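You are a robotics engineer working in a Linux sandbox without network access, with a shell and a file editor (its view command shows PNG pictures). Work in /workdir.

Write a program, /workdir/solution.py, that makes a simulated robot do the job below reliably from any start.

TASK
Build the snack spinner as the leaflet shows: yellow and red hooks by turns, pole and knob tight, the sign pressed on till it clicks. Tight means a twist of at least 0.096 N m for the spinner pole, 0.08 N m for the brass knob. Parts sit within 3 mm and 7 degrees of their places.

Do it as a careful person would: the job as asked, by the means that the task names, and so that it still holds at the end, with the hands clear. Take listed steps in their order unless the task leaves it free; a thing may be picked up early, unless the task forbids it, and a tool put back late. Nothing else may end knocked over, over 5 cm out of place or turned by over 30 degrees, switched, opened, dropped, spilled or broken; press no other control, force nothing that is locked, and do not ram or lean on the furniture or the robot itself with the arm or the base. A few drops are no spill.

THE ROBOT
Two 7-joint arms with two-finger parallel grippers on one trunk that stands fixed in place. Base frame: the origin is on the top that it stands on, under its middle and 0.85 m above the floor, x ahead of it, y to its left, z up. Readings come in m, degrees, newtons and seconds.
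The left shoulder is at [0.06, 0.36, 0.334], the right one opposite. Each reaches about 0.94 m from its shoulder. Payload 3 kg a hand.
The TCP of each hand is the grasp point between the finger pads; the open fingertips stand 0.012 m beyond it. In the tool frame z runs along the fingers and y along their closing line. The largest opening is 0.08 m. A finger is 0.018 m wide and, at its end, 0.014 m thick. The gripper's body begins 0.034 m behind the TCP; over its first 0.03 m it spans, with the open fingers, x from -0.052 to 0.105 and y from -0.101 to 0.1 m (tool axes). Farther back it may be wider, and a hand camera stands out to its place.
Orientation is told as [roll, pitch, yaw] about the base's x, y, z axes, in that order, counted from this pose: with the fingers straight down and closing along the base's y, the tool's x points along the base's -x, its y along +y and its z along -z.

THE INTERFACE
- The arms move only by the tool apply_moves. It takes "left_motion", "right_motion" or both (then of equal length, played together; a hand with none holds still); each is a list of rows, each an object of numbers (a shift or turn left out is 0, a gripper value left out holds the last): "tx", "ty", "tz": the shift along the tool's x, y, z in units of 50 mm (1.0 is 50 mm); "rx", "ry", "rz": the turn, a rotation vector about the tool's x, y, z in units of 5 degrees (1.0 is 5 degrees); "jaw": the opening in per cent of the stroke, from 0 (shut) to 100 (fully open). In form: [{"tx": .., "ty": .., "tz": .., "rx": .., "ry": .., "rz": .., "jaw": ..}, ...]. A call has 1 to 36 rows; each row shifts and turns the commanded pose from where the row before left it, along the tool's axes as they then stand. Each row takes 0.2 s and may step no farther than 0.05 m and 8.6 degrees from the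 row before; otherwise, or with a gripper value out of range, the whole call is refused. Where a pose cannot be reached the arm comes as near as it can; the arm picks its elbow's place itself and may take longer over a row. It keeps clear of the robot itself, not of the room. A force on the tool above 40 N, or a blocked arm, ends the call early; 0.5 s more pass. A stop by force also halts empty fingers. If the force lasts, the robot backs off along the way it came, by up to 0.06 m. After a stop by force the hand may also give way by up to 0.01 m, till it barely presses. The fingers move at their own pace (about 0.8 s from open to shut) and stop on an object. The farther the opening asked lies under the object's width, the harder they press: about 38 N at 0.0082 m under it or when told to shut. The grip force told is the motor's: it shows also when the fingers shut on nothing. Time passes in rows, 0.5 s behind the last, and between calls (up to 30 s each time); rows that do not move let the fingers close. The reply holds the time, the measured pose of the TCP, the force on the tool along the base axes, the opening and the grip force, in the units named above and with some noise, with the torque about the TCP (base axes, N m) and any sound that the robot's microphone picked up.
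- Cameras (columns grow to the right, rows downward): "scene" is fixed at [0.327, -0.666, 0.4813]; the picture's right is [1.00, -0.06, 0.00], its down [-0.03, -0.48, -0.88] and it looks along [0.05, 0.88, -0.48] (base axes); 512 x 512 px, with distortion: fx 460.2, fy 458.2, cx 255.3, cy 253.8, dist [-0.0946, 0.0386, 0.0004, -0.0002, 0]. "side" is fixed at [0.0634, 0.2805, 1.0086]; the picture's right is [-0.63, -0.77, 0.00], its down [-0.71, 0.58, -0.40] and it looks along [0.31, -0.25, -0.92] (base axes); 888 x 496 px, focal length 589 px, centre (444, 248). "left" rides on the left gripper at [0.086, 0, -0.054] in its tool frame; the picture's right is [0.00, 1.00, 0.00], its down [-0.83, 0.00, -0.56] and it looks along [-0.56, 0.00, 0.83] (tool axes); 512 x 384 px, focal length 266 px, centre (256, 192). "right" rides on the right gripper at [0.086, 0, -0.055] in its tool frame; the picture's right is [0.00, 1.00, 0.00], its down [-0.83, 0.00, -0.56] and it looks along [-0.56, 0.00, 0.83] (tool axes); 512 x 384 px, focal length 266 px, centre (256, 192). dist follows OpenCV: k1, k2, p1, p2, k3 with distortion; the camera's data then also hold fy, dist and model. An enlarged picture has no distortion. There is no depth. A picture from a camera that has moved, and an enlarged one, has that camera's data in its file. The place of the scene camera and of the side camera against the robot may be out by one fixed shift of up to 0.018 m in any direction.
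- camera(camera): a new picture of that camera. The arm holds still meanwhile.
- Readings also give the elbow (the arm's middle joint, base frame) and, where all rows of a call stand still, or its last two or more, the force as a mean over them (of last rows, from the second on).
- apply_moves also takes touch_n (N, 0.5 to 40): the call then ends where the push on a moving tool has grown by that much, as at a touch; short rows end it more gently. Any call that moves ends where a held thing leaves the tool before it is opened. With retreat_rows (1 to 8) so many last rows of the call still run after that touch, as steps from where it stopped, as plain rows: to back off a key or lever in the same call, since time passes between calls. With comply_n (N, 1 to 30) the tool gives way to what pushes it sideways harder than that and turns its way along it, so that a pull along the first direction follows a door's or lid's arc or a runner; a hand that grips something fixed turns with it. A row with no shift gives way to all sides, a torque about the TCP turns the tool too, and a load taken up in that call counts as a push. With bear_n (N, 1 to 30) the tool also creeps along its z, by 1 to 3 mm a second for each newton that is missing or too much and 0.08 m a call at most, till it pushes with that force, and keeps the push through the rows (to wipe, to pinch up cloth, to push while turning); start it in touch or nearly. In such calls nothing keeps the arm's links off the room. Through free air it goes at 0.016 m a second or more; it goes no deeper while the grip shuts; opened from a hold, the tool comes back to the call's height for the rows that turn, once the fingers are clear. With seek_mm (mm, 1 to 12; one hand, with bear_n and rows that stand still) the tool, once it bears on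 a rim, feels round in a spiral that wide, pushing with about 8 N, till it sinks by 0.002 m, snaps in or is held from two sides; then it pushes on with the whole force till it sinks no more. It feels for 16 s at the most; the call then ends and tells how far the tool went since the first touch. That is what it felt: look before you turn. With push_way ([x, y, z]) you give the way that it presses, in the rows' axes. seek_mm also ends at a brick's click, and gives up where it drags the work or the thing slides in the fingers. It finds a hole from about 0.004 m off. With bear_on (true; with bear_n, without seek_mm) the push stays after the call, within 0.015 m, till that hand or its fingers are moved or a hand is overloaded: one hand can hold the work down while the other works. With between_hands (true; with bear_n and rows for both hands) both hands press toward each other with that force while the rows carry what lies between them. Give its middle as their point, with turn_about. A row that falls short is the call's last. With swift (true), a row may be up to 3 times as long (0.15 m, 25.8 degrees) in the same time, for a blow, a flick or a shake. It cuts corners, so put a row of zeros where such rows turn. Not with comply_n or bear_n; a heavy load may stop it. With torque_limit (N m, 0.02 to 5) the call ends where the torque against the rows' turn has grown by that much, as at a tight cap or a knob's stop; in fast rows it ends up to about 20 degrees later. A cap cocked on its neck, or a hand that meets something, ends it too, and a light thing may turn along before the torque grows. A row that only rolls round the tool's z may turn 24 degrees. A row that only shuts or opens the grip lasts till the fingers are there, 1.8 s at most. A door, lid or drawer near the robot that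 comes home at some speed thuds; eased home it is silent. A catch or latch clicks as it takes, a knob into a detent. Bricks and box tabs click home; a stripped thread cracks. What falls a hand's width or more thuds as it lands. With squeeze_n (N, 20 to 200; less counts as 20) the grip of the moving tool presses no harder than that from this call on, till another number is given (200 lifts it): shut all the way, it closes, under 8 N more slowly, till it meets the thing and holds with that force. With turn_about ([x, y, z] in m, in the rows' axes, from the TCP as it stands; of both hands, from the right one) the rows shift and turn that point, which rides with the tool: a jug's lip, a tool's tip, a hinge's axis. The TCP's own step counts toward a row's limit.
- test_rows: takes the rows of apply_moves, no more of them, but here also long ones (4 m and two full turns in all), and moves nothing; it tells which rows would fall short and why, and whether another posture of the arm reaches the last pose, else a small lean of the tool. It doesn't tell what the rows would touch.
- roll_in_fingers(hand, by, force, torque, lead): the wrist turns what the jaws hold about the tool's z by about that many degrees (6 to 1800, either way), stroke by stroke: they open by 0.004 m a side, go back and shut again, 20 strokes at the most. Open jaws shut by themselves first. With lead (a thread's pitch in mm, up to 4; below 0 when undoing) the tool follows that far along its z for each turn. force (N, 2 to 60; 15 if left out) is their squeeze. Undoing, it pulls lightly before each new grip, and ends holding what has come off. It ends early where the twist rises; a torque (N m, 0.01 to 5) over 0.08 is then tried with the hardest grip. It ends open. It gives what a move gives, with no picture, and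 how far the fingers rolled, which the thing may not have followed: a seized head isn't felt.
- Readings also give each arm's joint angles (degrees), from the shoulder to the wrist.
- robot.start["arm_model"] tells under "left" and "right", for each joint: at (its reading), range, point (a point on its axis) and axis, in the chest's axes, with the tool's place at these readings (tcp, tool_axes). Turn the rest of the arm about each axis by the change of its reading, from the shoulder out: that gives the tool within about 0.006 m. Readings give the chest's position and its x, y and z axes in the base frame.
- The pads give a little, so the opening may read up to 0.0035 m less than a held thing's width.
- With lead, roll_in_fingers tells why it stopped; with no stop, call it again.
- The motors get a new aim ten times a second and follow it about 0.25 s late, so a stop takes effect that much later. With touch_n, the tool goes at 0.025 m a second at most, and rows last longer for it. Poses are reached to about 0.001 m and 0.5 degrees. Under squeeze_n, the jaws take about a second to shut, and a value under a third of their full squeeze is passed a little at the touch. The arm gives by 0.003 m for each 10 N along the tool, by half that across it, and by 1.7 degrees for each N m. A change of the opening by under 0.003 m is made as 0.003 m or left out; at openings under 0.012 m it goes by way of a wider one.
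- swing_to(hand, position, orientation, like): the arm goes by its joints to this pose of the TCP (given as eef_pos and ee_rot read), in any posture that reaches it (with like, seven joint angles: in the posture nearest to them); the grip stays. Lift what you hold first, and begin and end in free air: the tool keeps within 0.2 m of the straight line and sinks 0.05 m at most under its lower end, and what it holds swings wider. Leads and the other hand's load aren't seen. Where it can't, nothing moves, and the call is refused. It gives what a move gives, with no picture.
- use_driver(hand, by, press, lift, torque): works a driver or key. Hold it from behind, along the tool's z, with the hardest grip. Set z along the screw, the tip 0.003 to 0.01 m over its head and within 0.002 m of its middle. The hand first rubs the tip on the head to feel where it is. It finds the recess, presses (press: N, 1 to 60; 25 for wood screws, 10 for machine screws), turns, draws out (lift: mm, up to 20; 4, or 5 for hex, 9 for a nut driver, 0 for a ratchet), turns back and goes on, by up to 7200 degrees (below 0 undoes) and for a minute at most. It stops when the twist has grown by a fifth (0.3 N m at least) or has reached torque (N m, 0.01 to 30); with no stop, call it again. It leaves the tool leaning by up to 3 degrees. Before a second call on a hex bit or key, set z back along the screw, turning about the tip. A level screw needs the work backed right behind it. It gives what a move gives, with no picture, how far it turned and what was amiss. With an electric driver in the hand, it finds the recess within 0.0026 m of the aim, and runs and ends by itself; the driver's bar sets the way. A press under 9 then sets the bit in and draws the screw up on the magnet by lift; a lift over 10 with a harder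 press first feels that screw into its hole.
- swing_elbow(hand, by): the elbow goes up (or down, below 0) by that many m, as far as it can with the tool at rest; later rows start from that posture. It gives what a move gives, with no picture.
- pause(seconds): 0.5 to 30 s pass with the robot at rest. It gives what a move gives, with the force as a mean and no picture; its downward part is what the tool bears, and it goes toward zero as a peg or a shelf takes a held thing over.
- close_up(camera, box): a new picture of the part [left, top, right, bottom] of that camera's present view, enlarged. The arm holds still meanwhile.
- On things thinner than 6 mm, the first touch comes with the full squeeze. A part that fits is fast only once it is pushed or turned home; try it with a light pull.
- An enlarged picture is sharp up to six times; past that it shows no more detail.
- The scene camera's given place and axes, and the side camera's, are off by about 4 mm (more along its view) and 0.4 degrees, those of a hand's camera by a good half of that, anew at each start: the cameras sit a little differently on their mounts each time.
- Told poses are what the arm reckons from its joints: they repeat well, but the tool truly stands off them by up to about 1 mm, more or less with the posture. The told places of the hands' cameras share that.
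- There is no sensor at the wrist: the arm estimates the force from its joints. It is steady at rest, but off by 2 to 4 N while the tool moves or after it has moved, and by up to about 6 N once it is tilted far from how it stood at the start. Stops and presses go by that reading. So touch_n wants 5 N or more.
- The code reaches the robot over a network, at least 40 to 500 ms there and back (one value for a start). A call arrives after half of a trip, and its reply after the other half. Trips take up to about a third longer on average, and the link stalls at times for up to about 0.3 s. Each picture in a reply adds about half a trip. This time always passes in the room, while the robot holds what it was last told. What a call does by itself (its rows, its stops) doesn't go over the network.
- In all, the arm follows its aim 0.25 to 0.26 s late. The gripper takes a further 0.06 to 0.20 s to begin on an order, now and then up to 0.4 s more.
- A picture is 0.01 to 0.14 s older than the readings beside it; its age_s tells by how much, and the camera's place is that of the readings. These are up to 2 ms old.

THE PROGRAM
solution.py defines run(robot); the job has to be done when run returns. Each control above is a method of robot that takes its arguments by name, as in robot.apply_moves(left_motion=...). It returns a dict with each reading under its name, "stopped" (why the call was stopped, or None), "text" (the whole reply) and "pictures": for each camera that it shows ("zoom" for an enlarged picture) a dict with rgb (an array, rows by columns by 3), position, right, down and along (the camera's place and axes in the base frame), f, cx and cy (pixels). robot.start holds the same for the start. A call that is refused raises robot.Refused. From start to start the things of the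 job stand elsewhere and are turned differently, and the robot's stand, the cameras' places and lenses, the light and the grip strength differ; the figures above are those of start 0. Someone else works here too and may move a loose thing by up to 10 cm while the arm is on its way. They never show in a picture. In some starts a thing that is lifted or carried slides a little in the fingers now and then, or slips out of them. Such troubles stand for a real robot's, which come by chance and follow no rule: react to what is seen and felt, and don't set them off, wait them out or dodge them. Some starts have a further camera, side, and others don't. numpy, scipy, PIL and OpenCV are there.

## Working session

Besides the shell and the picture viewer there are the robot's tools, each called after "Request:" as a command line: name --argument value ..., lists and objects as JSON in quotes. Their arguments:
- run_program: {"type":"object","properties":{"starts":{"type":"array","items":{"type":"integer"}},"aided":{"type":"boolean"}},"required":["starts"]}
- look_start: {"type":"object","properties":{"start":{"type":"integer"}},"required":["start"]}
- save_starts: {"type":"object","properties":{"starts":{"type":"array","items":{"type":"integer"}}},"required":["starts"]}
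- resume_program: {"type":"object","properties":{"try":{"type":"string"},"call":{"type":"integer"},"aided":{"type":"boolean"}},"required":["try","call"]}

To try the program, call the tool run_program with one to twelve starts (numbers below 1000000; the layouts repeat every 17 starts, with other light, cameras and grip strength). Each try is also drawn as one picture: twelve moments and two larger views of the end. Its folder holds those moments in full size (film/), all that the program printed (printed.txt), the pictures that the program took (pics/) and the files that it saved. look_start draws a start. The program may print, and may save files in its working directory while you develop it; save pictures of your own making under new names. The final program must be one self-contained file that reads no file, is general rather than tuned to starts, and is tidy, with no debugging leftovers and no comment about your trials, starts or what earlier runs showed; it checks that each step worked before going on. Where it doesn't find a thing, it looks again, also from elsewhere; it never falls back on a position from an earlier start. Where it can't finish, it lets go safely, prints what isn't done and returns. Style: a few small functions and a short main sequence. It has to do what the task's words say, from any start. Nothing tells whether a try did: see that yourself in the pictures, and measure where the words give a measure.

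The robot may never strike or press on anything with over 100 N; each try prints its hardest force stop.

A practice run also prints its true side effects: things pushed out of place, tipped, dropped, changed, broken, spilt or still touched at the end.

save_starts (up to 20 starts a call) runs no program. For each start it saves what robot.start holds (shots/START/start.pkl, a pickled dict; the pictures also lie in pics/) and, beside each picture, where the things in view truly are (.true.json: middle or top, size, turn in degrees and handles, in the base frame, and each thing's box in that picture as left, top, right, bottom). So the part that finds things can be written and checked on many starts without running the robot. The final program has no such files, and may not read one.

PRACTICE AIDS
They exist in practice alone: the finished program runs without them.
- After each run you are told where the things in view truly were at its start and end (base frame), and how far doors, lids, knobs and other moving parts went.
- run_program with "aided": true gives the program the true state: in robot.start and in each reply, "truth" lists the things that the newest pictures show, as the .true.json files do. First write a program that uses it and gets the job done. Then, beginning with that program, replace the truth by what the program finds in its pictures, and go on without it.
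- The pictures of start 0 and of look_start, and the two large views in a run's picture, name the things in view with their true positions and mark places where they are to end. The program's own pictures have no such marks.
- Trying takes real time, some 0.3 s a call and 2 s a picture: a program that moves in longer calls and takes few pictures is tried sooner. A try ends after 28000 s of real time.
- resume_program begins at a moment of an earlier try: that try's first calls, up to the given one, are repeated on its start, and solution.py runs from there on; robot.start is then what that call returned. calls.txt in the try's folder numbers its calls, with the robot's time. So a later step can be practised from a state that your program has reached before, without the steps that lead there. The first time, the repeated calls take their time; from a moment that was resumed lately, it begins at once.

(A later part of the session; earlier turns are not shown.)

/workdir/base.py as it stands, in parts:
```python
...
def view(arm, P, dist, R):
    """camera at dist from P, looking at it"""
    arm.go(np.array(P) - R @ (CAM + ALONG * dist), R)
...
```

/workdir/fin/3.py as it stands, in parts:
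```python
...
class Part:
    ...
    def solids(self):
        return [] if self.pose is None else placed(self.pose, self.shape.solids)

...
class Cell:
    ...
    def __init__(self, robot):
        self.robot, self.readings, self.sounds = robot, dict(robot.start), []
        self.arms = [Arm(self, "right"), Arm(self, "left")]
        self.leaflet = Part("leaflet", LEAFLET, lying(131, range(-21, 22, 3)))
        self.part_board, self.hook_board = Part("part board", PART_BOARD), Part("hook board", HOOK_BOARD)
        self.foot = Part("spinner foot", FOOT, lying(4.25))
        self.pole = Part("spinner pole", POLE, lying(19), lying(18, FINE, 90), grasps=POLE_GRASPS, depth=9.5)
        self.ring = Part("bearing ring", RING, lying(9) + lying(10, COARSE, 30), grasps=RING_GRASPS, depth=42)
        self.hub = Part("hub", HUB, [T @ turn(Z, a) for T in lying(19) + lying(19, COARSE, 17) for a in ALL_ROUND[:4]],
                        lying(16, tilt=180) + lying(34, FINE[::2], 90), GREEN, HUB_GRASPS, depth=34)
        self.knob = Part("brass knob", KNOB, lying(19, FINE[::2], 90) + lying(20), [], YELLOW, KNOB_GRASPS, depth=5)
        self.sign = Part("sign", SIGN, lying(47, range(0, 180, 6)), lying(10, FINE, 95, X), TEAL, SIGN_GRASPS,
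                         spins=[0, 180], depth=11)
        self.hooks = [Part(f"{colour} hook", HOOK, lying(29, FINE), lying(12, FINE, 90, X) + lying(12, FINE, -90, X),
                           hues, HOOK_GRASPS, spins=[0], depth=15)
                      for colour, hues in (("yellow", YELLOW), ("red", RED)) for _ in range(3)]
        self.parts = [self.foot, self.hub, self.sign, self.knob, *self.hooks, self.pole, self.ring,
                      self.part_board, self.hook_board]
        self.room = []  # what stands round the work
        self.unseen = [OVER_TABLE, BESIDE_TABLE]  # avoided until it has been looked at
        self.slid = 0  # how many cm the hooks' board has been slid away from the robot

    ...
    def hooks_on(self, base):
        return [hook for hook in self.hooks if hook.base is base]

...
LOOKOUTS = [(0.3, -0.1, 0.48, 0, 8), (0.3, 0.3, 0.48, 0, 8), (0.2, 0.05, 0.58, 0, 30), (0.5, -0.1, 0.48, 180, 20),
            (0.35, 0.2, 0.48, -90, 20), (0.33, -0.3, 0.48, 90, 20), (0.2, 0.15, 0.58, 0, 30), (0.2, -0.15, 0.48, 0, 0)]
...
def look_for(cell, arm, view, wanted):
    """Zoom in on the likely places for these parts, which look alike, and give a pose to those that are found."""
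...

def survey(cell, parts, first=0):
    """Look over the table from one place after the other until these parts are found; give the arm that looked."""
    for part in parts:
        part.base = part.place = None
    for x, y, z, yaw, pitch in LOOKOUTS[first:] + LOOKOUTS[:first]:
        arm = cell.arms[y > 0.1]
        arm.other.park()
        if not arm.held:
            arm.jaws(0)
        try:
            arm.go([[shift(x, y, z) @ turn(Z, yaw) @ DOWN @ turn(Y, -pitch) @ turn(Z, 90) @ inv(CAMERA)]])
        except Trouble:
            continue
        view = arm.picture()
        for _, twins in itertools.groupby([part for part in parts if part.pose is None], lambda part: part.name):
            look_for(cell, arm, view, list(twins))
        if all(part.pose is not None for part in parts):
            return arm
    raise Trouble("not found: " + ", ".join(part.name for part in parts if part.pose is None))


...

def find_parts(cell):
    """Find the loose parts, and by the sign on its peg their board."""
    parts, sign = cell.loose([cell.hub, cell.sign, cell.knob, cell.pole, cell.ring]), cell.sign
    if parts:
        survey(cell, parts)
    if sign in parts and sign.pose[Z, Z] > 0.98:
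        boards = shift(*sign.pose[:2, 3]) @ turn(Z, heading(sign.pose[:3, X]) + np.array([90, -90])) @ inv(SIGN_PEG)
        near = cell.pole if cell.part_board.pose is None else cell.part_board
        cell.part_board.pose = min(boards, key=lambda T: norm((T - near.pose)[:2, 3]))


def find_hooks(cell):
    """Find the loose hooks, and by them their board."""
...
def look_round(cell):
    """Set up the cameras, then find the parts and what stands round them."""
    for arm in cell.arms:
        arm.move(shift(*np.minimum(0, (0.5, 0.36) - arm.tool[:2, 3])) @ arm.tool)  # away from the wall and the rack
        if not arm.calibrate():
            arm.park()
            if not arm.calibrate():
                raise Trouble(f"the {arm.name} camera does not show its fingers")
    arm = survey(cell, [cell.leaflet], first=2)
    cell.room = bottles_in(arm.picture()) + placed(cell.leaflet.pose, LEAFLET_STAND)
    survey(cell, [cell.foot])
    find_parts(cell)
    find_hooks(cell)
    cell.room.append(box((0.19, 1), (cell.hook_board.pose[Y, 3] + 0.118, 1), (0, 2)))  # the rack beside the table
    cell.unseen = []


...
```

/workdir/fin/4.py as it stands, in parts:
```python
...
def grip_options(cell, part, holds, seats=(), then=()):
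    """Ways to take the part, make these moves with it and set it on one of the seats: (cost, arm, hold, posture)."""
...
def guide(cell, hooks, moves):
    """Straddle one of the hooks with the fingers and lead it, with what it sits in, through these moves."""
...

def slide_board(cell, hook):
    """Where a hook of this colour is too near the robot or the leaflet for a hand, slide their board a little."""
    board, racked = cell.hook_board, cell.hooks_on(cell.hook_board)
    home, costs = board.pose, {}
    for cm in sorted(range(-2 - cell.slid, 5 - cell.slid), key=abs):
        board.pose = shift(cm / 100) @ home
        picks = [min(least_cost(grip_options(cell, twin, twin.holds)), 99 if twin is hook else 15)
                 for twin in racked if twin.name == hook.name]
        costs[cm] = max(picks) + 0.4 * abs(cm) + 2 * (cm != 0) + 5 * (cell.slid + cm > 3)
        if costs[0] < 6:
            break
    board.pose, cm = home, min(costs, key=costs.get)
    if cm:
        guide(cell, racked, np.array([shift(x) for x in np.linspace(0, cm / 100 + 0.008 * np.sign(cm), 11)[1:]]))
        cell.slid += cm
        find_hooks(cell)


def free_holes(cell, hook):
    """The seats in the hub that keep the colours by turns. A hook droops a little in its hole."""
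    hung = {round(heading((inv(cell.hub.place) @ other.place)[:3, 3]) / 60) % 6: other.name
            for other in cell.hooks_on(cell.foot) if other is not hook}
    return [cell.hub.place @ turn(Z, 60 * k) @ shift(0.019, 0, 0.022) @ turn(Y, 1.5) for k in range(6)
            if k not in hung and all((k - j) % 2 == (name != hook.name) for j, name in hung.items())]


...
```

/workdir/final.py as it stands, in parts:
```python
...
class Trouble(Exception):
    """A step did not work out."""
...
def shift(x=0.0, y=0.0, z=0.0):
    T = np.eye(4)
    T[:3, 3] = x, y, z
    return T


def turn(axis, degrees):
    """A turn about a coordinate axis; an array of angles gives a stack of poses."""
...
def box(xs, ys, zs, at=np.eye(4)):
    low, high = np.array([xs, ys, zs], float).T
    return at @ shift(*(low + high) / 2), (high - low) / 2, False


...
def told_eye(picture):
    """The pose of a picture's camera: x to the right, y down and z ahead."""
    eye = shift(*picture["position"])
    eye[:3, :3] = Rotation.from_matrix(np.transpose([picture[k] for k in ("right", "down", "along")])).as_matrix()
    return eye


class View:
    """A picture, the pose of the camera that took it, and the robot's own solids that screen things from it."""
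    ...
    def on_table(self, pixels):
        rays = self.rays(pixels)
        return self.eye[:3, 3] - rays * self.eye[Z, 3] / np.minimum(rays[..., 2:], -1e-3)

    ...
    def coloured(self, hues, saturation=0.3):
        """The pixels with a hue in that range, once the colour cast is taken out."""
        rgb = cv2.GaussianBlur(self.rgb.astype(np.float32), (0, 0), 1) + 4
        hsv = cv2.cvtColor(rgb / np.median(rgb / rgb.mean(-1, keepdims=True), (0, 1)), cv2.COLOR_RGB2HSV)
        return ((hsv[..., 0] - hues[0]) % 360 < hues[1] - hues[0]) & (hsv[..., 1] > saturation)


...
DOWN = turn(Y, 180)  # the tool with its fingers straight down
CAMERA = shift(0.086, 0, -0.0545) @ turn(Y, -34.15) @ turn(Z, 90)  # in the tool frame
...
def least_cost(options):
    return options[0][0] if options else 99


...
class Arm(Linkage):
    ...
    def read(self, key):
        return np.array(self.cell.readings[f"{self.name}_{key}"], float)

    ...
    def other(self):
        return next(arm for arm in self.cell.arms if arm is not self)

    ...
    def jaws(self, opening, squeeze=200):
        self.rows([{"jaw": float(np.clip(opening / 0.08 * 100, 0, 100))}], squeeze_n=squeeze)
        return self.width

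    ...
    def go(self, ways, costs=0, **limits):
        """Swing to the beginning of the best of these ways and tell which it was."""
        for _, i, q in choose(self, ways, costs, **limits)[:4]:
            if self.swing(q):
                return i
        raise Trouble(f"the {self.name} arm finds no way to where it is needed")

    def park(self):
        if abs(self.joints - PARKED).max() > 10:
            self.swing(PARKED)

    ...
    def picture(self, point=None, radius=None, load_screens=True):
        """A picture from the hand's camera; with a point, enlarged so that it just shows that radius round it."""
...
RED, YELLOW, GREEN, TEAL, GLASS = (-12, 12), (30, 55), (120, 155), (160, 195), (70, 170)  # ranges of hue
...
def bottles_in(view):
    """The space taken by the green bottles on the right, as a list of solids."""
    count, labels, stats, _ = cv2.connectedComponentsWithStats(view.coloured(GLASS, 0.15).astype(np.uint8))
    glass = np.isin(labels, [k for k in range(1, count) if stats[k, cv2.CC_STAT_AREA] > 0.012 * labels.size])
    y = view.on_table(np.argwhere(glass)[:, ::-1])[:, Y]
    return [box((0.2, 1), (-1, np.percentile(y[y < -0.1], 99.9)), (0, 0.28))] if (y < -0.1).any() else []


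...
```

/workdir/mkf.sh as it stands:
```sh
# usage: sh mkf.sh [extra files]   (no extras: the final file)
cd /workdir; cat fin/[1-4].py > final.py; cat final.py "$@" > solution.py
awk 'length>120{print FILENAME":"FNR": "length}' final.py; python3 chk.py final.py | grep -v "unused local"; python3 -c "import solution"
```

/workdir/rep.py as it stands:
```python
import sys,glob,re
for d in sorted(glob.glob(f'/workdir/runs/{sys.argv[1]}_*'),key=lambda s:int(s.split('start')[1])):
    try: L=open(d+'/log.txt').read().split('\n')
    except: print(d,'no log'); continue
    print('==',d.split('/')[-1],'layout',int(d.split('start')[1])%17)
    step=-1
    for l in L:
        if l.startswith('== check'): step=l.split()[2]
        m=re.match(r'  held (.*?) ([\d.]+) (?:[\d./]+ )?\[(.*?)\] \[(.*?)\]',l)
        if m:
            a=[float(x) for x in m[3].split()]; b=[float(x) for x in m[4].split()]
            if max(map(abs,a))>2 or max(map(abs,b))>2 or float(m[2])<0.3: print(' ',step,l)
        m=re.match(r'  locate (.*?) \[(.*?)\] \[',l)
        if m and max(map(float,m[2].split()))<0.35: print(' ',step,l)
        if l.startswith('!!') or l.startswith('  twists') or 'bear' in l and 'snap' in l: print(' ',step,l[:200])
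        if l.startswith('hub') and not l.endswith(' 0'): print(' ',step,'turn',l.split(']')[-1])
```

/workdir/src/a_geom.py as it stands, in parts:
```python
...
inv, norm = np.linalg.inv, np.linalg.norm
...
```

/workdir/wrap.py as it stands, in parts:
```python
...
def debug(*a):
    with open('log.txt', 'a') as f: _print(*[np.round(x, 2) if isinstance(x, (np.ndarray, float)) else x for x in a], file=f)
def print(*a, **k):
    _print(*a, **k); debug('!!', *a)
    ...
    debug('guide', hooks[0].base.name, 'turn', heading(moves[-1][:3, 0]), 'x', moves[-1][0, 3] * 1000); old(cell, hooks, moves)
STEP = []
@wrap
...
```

```bash
cd /workdir && cat > b1.py <<'EOF'
from final import *
import json,sys
def load(p):
    d=json.load(open(p+'.json')); d['rgb']=cv2.imread(p+'.png')[:,:,::-1].copy(); return View(d,told_eye(d),[])
if __name__=='__main__':
    v=load('runs/068_start103/pics/014_right')
    b=bottles_in(v); print([(at[1,3]+h[1]) for at,h,_ in b])
    m=v.coloured(GLASS,0.15); im=v.rgb[:,:,::-1].copy(); im2=im.copy(); im2[m]=(255,0,255)
    cv2.imwrite('/tmp/a.png',np.hstack([im,im2]))
    print(sorted(cv2.connectedComponentsWithStats(m.astype(np.uint8))[2][:,4])[-8:], 0.012*m.size)
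EOF
python3 b1.py
```

```text
[]
[np.int32(281), np.int32(787), np.int32(1484), np.int32(1598), np.int32(1768), np.int32(1876), np.int32(1951), np.int32(185734)] 2359.2960000000003
```

View /tmp/a.png

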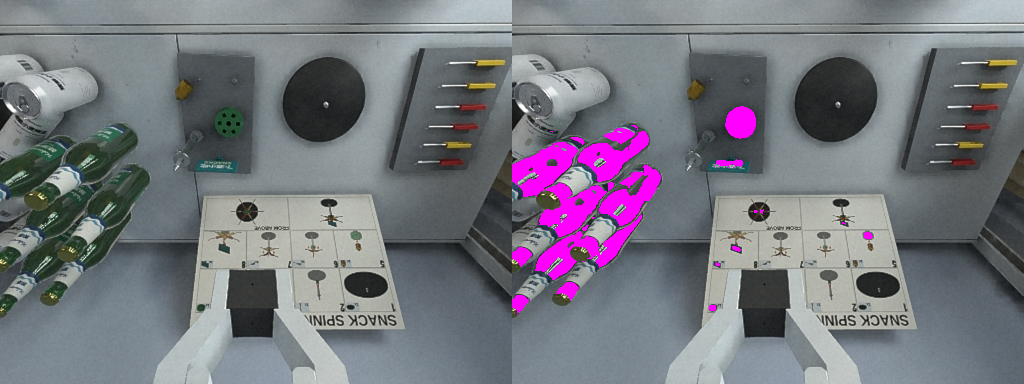

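```bash
cd /workdir && ls runs/068_start103 | grep -v "^k" ; cat > b2.py <<'EOF'
from b1 import *
import glob,os
def new(view):
    green=view.coloured(GLASS,0.15)
    count,labels=cv2.connectedComponents(cv2.dilate(green.astype(np.uint8),np.ones((7,7))))
    areas=np.bincount(labels[green]); glass=green&(labels==areas.argmax())
    y=view.on_table(np.argwhere(glass)[:,::-1])[:,Y]
    return np.percentile(y,99.9).round(3), sorted(areas)[-2:]
for d in sorted(glob.glob('runs/*/pics')):
    fs=[f[:-5] for f in sorted(glob.glob(d+'/0[0-3]*_right.json')) if abs(json.load(open(f))['position'][2]-0.58)<0.01]
    for f in fs[:2][-1:]:
        v=load(f); print(f,int(d.split('start')[1][:-5])%17,[round(at[1,3]+h[1],3) for at,h,_ in bottles_in(v)],*new(v), '| other', *[new(load(g[:-5])) for g in sorted(glob.glob(d+'/0[0-3]*_right.json')) if abs(json.load(open(g))['position'][2]-0.48)<0.01][:1])
EOF
python3 b2.py | sed 's/np.float64//g; s/np.int64//g' | head -60
```

```text
calls.txt
film
film.png
log.txt
pics
printed.txt
solution.py
runs/068_start101/pics/017_right 16 [(-0.315)] -0.315 [(867), (8691)] | other ((-0.315), [(1053), (13635)])
runs/068_start102/pics/016_right 0 [(-0.317)] -0.317 [(724), (8118)] | other ((-0.316), [(1028), (13150)])
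runs/068_start103/pics/014_right 1 [] -0.216 [(787), (9568)] | other ((-0.216), [(1961), (11707)])
```

```bash
cd /workdir && for f in runs/06[67]_*/log.txt; do if grep -q "^slide -\?[1-9]" $f; then echo "== $f $(( $(echo $f | sed 's/.*start\([0-9]*\).*/\1/') % 17 ))"; grep "^slide -\?[1-9]\|look .* hook" $f | sed 's/look \(yellow\|red\) hook \[[^]]*\]/\1/' | cut -c1-150; fi; done | head -90; sed -n 86,140p runs/068_start101/log.txt | grep "grip\|guide\|check" 
```

```text
== runs/066_start71/log.txt 3
  yellow [406. 355.  23.   0.] [246. 355.  22.   2.] [285. 355.  21.   0.]
  red [446. 355.  21.   1.] [366. 355.  23.   0.] [325. 355.  22.   1.]
slide 3 {0: 99.0, -1: 101.4, 1: 101.4, -2: 101.8, 2: 101.8, 3: 6.1, 4: 11.4}
  yellow [437. 358.  22.   0.] [277. 371.  22.   0.] [316. 366.  23.   0.]
  red [397. 361.  22.   0.] [357. 364.  22.   1.]
  red [480. 354.  23.   1.]
== runs/066_start74/log.txt 6
  yellow [409. 349.  22.   1.] [251. 371.  22.   1.] [290. 366.  22.   1.]
  red [449. 344.  21.   1.] [369. 355.  22.   0.] [330. 360.  22.   0.]
slide 2 {0: 99.0, -1: 101.4, 1: 7.4, -2: 101.8, 2: 5.5, 3: 5.5, 4: 10.9}
  yellow [432. 350.  22.   1.] [274. 379.  22.   1.] [313. 371.  22.   0.]
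  red [392. 358.  21.   1.] [475. 343.  21.   1.] [353. 365.  22.   0.]
== runs/066_start76/log.txt 8
  yellow [417. 409.  22.   1.] [297. 400.  22.   0.] [257. 396.  21.   0.]
  red [377. 407.  21.   1.] [457. 413.  22.   1.] [337. 403.  22.   0.]
slide 1 {0: 99.0, -1: 101.4, 1: 6.4, -2: 101.8, 2: 6.6, 3: 6.6, 4: 11.8}
  yellow [430. 411.  21.   1.] [309. 404.  23.   1.] [270. 403.  22.   0.]
  red [477. 414.  22.   0.] [390. 409.  22.   0.] [350. 407.  22.   0.]
== runs/066_start77/log.txt 9
  yellow [398. 349.  22.   1.] [278. 357.  23.   0.] [238. 360.  23.   0.]
  red [438. 347.  22.   1.] [318. 355.  23.   1.] [358. 352.  22.   1.]
slide 3 {0: 99.0, -1: 101.4, 1: 101.4, -2: 101.8, 2: 101.8, 3: 7.1, 4: 12.5}
  yellow [429. 352.  22.   1.] [270. 373.  22.   1.] [310. 368.  22.   1.]
  red [476. 346.  22.   1.] [389. 357.  22.   0.] [350. 363.  22.   1.]
== runs/066_start78/log.txt 10
  yellow [417. 352.  22.   1.] [297. 357.  22.   0.] [257. 358.  23.   1.]
  red [457. 350.  21.   1.] [377. 354.  21.   1.] [337. 355.  21.   1.]
  yellow [417. 352.  22.   1.] [297. 357.  23.   0.] [257. 360.  21.   0.]
  red [457. 350.  22.   1.] [377. 354.  22.   1.] [337. 355.  22.   0.]
slide 3 {0: 99.0, -1: 101.4, 1: 5.7, -2: 101.8, 2: 6.3, 3: 5.6, 4: 10.9}
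  yellow [448. 355.  22.   1.] [288. 373.  23.   1.] [328. 368.  22.   0.]
  red [408. 360.  22.   1.] [368. 364.  22.   1.]
  red [494. 349.  24.   1.]
== runs/066_start87/log.txt 2
  yellow [407. 355.  22.   1.] [286. 355.  23.   0.] [246. 355.  22.   1.]
  red [447. 356.  22.   1.] [367. 356.  21.   0.] [326. 355.  22.   0.]
slide 3 {0: 99.0, -1: 101.4, 1: 101.4, -2: 101.8, 2: 101.8, 3: 8.0, 4: 12.9}
  yellow [437. 352.  22.   1.] [317. 364.  22.   0.] [277. 367.  22.   1.]
  red [477. 348.  22.   1.] [404. 356.  22.   1.] [357. 360.  22.   1.]
slide -4 {0: 15.0, -1: 17.4, 1: 22.4, -2: 17.8, -3: 18.2, -4: 7.5, -5: 7.8}
  red [439. 360.  22.   1.] [352. 358.  22.   1.] [319. 356.  22.   0.]
== runs/067_start100/log.txt 15
  yellow [416. 357.  22.   1.] [257. 363.  22.   1.] [297. 362.  21.   1.]
  red [457. 356.  21.   0.] [377. 359.  22.   1.] [336. 360.  22.   1.]
slide 3 {0: 99.0, -1: 101.4, 1: 7.7, -2: 101.8, 2: 6.8, 3: 6.6, 4: 12.1}
  yellow [454. 357.  21.   1.] [287. 376.  22.   0.] [327. 371.  22.   0.]
  red [485. 352.  22.   0.] [406. 362.  22.   0.] [366. 367.  22.   0.]
== runs/067_start79/log.txt 11
  yellow [414. 347.  22.   1.] [294. 355.  23.   0.] [254. 360.  21.   1.]
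  red [454. 344.  22.   1.] [374. 350.  23.   1.] [334. 352.  23.   0.]
slide 3 {0: 99.0, -1: 101.4, 1: 101.4, -2: 101.8, 2: 6.7, 3: 6.2, 4: 11.8}
  yellow [445. 349.  22.   1.] [286. 372.  22.   0.] [326. 366.  22.   0.]
  red [490. 343.  22.   1.] [405. 355.  22.   1.] [366. 360.  22.   0.]
== runs/067_start81/log.txt 13
  yellow [405. 355.  22.   0.] [284. 355.  23.   0.] [244. 354.  23.   0.]
  red [445. 355.  21.   1.] [364. 355.  22.   0.] [325. 355.  22.   0.]
slide 3 {0: 99.0, -1: 101.4, 1: 101.4, -2: 101.8, 2: 101.8, 3: 5.9, 4: 10.9}
  yellow [436. 358.  22.   1.] [276. 369.  23.   0.] [316. 367.  22.   0.]
  red [484. 355.  22.   1.] [396. 361.  22.   0.] [356. 364.  22.   0.]
== runs/067_start82/log.txt 14
  yellow [405. 354.  22.   0.] [244. 354.  22.   0.] [284. 354.  23.   1.]
  red [445. 354.  22.   1.] [364. 354.  22.   0.] [324. 354.  23.   0.]
  yellow [404. 354.  22.   1.] [244. 355.  22.   1.] [284. 354.  23.   1.]
  red [444. 354.  22.   1.] [364. 354.  22.   1.] [324. 354.  22.   1.]
slide 3 {0: 99.0, -1: 101.4, 1: 101.4, -2: 101.8, 2: 101.8, 3: 6.0, 4: 11.0}
  yellow [436. 357.  22.   1.] [276. 368.  22.   0.] [316. 365.  23.   1.]
  red [396. 360.  22.   0.] [356. 363.  22.   1.]
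  red [482. 356.  23.   1.]
== runs/067_start84/log.txt 16
  yellow [404. 348.  22.   0.] [284. 355.  23.   0.] [244. 357.  23.   1.]
  red [443. 345.  22.   0.] [364. 350.  22.   0.] [324. 352.  23.   0.]
slide 3 {0: 99.0, -1: 101.4, 1: 101.4, -2: 101.8, 2: 101.8, 3: 7.5, 4: 12.0}
  yellow [434. 350.  23.   0.] [276. 371.  23.   0.] [315. 366.  23.   1.]
  red [482. 345.  22.   0.] [395. 356.  22.   0.] [355. 361.  22.   1.]
== runs/067_start85/log.txt 0
  yellow [407. 354.  22.   1.] [287. 353.  22.   1.] [247. 353.  22.   1.]
  red [447. 354.  22.   1.] [367. 354.  21.   0.] [327. 354.  22.   0.]
slide 3 {0: 99.0, -1: 101.4, 1: 101.4, -2: 101.8, 2: 101.8, 3: 5.7, 4: 10.9}
  yellow [437. 357.  22.   1.] [277. 369.  22.   0.] [317. 366.  22.   0.]
  red [397. 360.  22.   0.] [357. 364.  21.   0.]
  red [481. 354.  23.   1.]
== runs/067_start89/log.txt 4
  yellow [412. 372.  23.   1.] [296. 346.  23.   0.] [256. 339.  22.   2.]
  red [452. 381.  21.   1.] [374. 364.  23.   1.] [335. 355.  22.   1.]
slide 3 {0: 99.0, -1: 101.4, 1: 7.3, -2: 101.8, 2: 5.5, 3: 5.5, 4: 10.5}
  yellow [442. 376.  22.   1.] [323. 360.  21.   1.] [283. 356.  22.   0.]
  red [403. 371.  22.   1.] [363. 366.  22.   1.] [489. 383.  22.   1.]
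== runs/067_start90/log.txt 5
  yellow [412. 356.  22.   1.] [291. 355.  23.   0.] [252. 355.  22.   1.]
grip yellow hook left [ 44.  10. -26. 161. 141. -17. -41.] t 905.1
== checkpoint 5 yellow hook t 965.7
grip yellow hook left [ -18.   14.   36.  158.  119.  -26. -201.] t 981.9
== checkpoint 6 yellow hook t 1048.5
grip yellow hook right [ 51.  70.  21.  51. -17.  48. -17.] t 1069.4
== checkpoint 7 red hook t 1127.2
grip red hook left [ 36.  -4. -47. 168. -61.  19. -49.] t 1152.0
== checkpoint 8 red hook t 1215.3
grip red hook left [ 27.   2. -32. 163. -49.  18. -56.] t 1236.4
```

```bash
cd /workdir && cat > sub.py <<'EOF'
def sub(f,a,b):
    s=open(f).read(); assert s.count(a)==1,(f,a,s.count(a)); open(f,'w').write(s.replace(a,b))
def between(f,a,b,new):
    s=open(f).read(); i=s.index(a); j=s.index(b,i); open(f,'w').write(s[:i]+new+s[j:])
EOF
python3 - <<'EOF'
from sub import *
between('fin/3.py','def survey(','def find_parts(','''def overviews(cell, first=0):
    """Pictures of the table from one lookout after the other, each with the arm that took it."""
    for x, y, z, yaw, pitch in LOOKOUTS[first:] + LOOKOUTS[:first]:
        arm = cell.arms[y > 0.1]
        arm.other.park()
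        if not arm.held:
            arm.jaws(0)
        try:
            arm.go([[shift(x, y, z) @ turn(Z, yaw) @ DOWN @ turn(Y, -pitch) @ turn(Z, 90) @ inv(CAMERA)]])
        except Trouble:
            continue
        yield arm, arm.picture()


def survey(cell, parts, first=0):
    """Look over the table until these parts are found; give the arm that looked last."""
    for part in parts:
        part.base = part.place = None
    for arm, view in overviews(cell, first):
        for _, twins in itertools.groupby([part for part in parts if part.pose is None], lambda part: part.name):
            look_for(cell, arm, view, list(twins))
        if all(part.pose is not None for part in parts):
            return arm
    raise Trouble("not found: " + ", ".join(part.name for part in parts if part.pose is None))


def find_bottles(cell):
    """The space taken by the green bottles on the right and by what stands beyond them, as a list of solids."""
    for _, view in overviews(cell, first=2):
        green = view.coloured(GLASS, 0.15)
        count, patches = cv2.connectedComponents(cv2.dilate(green.astype(np.uint8), np.ones((7, 7))))
        large = np.bincount(patches[green], minlength=count) > 0.02 * green.size
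        y = view.on_table(np.argwhere(green & large[patches])[:, ::-1])[:, Y]
        if (y < -0.1).any():
            belly = np.percentile(y[y < -0.1], 99.9) + 0.008
            return [box((0.2, 1), (-1, belly), (0, 0.28))]
    return []


''')
sub('fin/3.py','''    arm = survey(cell, [cell.leaflet], first=2)
    cell.room = bottles_in(arm.picture()) + placed''','''    survey(cell, [cell.leaflet], first=2)
    cell.room = find_bottles(cell) + placed''')
sub('fin/3.py','''# how many cm the hooks' board has been slid away from the robot''','''# how many cm, at most, the hooks' board has been slid away from the robot''')
between('fin/4.py','def slide_board(','def free_holes(','''def slide_board(cell, hook):
    """Where a hook of this colour is too near the robot or the leaflet for a hand, slide their board a little."""
    board, racked = cell.hook_board, cell.hooks_on(cell.hook_board)
    home, costs = board.pose, {}
    for cm in sorted((cm for cm in range(-6, 7) if cm == 0 or -2 <= cell.slid + cm <= 4.5), key=abs):
        board.pose = shift(cm / 100) @ home
        picks = [min(least_cost(grip_options(cell, twin, twin.holds)), 99 if twin is hook else 15)
                 for twin in racked if twin.name == hook.name]
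        costs[cm] = max(picks) + (2 + 0.4 * abs(cm) + 5 * (cell.slid + cm > 3.5) if cm else 0)
        if costs[0] < 6:
            break
    board.pose, cm = home, min(costs, key=costs.get)
    if cm:
        slack = 0.008 * np.sign(cm)  # of the hook in its hole and between the fingers
        guide(cell, racked, np.array(between(np.eye(4), shift(cm / 100 + slack), 10)))
        cell.slid += cm + 0.5 * np.sign(cm)
        find_hooks(cell)


''')
sub('wrap.py','STEP = []','''@wrap
def _find_bottles(old, cell):
    r = old(cell); debug('room', [(at[1, 3] + h[1]) * 1000 for at, h, _ in r]); return r
STEP = []''')
sub('rep.py',"if l.startswith('!!') or","if l.startswith(('!!','room','  event','guide hook')) and 'snap' not in l or")
EOF
sh mkf.sh wrap.py; ls surveys | head -5; ls surveys | wc -l; cat > b3.py <<'EOF'
from final import *
import pickle,glob
for f in sorted(glob.glob('surveys/*.pkl'))[:1]:
    o=pickle.load(open(f,'rb')); print(type(o), len(o), [ (x['eye'][:3,3].round(2)) for x in (o if isinstance(o,list) else [])])
EOF
python3 b3.py
```

```text
[(18, 'take'), (19, 'scan'), (20, 'fit'), (20, 'line_up'), (21, '__init__'), (21, 'postures'), (23, 'hand_over'), (25, 'route')]
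0.pkl
1.pkl
10.pkl
11.pkl
12.pkl
17
<class 'tuple'> 2 []
```

```bash
cd /workdir && cat > b3.py <<'EOF'
import final
from final import *
import pickle,glob
for f in sorted(glob.glob('surveys/*.pkl')):
    o=pickle.load(open(f,'rb'))
    L=next(x for x in o if isinstance(x,(list,tuple)) and len(x) and isinstance(x[0],dict) and 'eye' in x[0])
    out=[]
    for x in L:
        final.overviews=lambda *a,**k:[(None,View(x['whole'],x['eye'],[]))]
        out.append([round(float(at[1,3]+h[1]),3) for at,h,_ in final.find_bottles(None)])
    print(f,out)
print([x['eye'][:3,3].round(2) for x in L])
EOF
python3 b3.py
```

```text
surveys/0.pkl [[-0.309], [-0.31], []]
surveys/1.pkl [[-0.207], [-0.207], []]
surveys/10.pkl [[-0.307], [-0.308], []]
surveys/11.pkl [[-0.308], [-0.311], []]
surveys/12.pkl [[-0.308], [-0.308], []]
surveys/13.pkl [[-0.307], [-0.306], []]
surveys/14.pkl [[-0.305], [-0.303], []]
surveys/15.pkl [[-0.304], [-0.305], []]
surveys/16.pkl [[-0.307], [-0.306], []]
surveys/2.pkl [[-0.308], [-0.315], []]
surveys/3.pkl [[-0.309], [-0.309], []]
surveys/4.pkl [[-0.308], [-0.308], []]
surveys/5.pkl [[-0.308], [-0.309], []]
surveys/6.pkl [[-0.308], [-0.31], []]
surveys/7.pkl [[-0.206], [-0.211], []]
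surveys/8.pkl [[-0.258], [-0.258], []]
surveys/9.pkl [[-0.309], [-0.311], []]
[array([ 0.3 , -0.1 ,  0.48]), array([0.2 , 0.05, 0.58]), array([0.3 , 0.3 , 0.48])]
```

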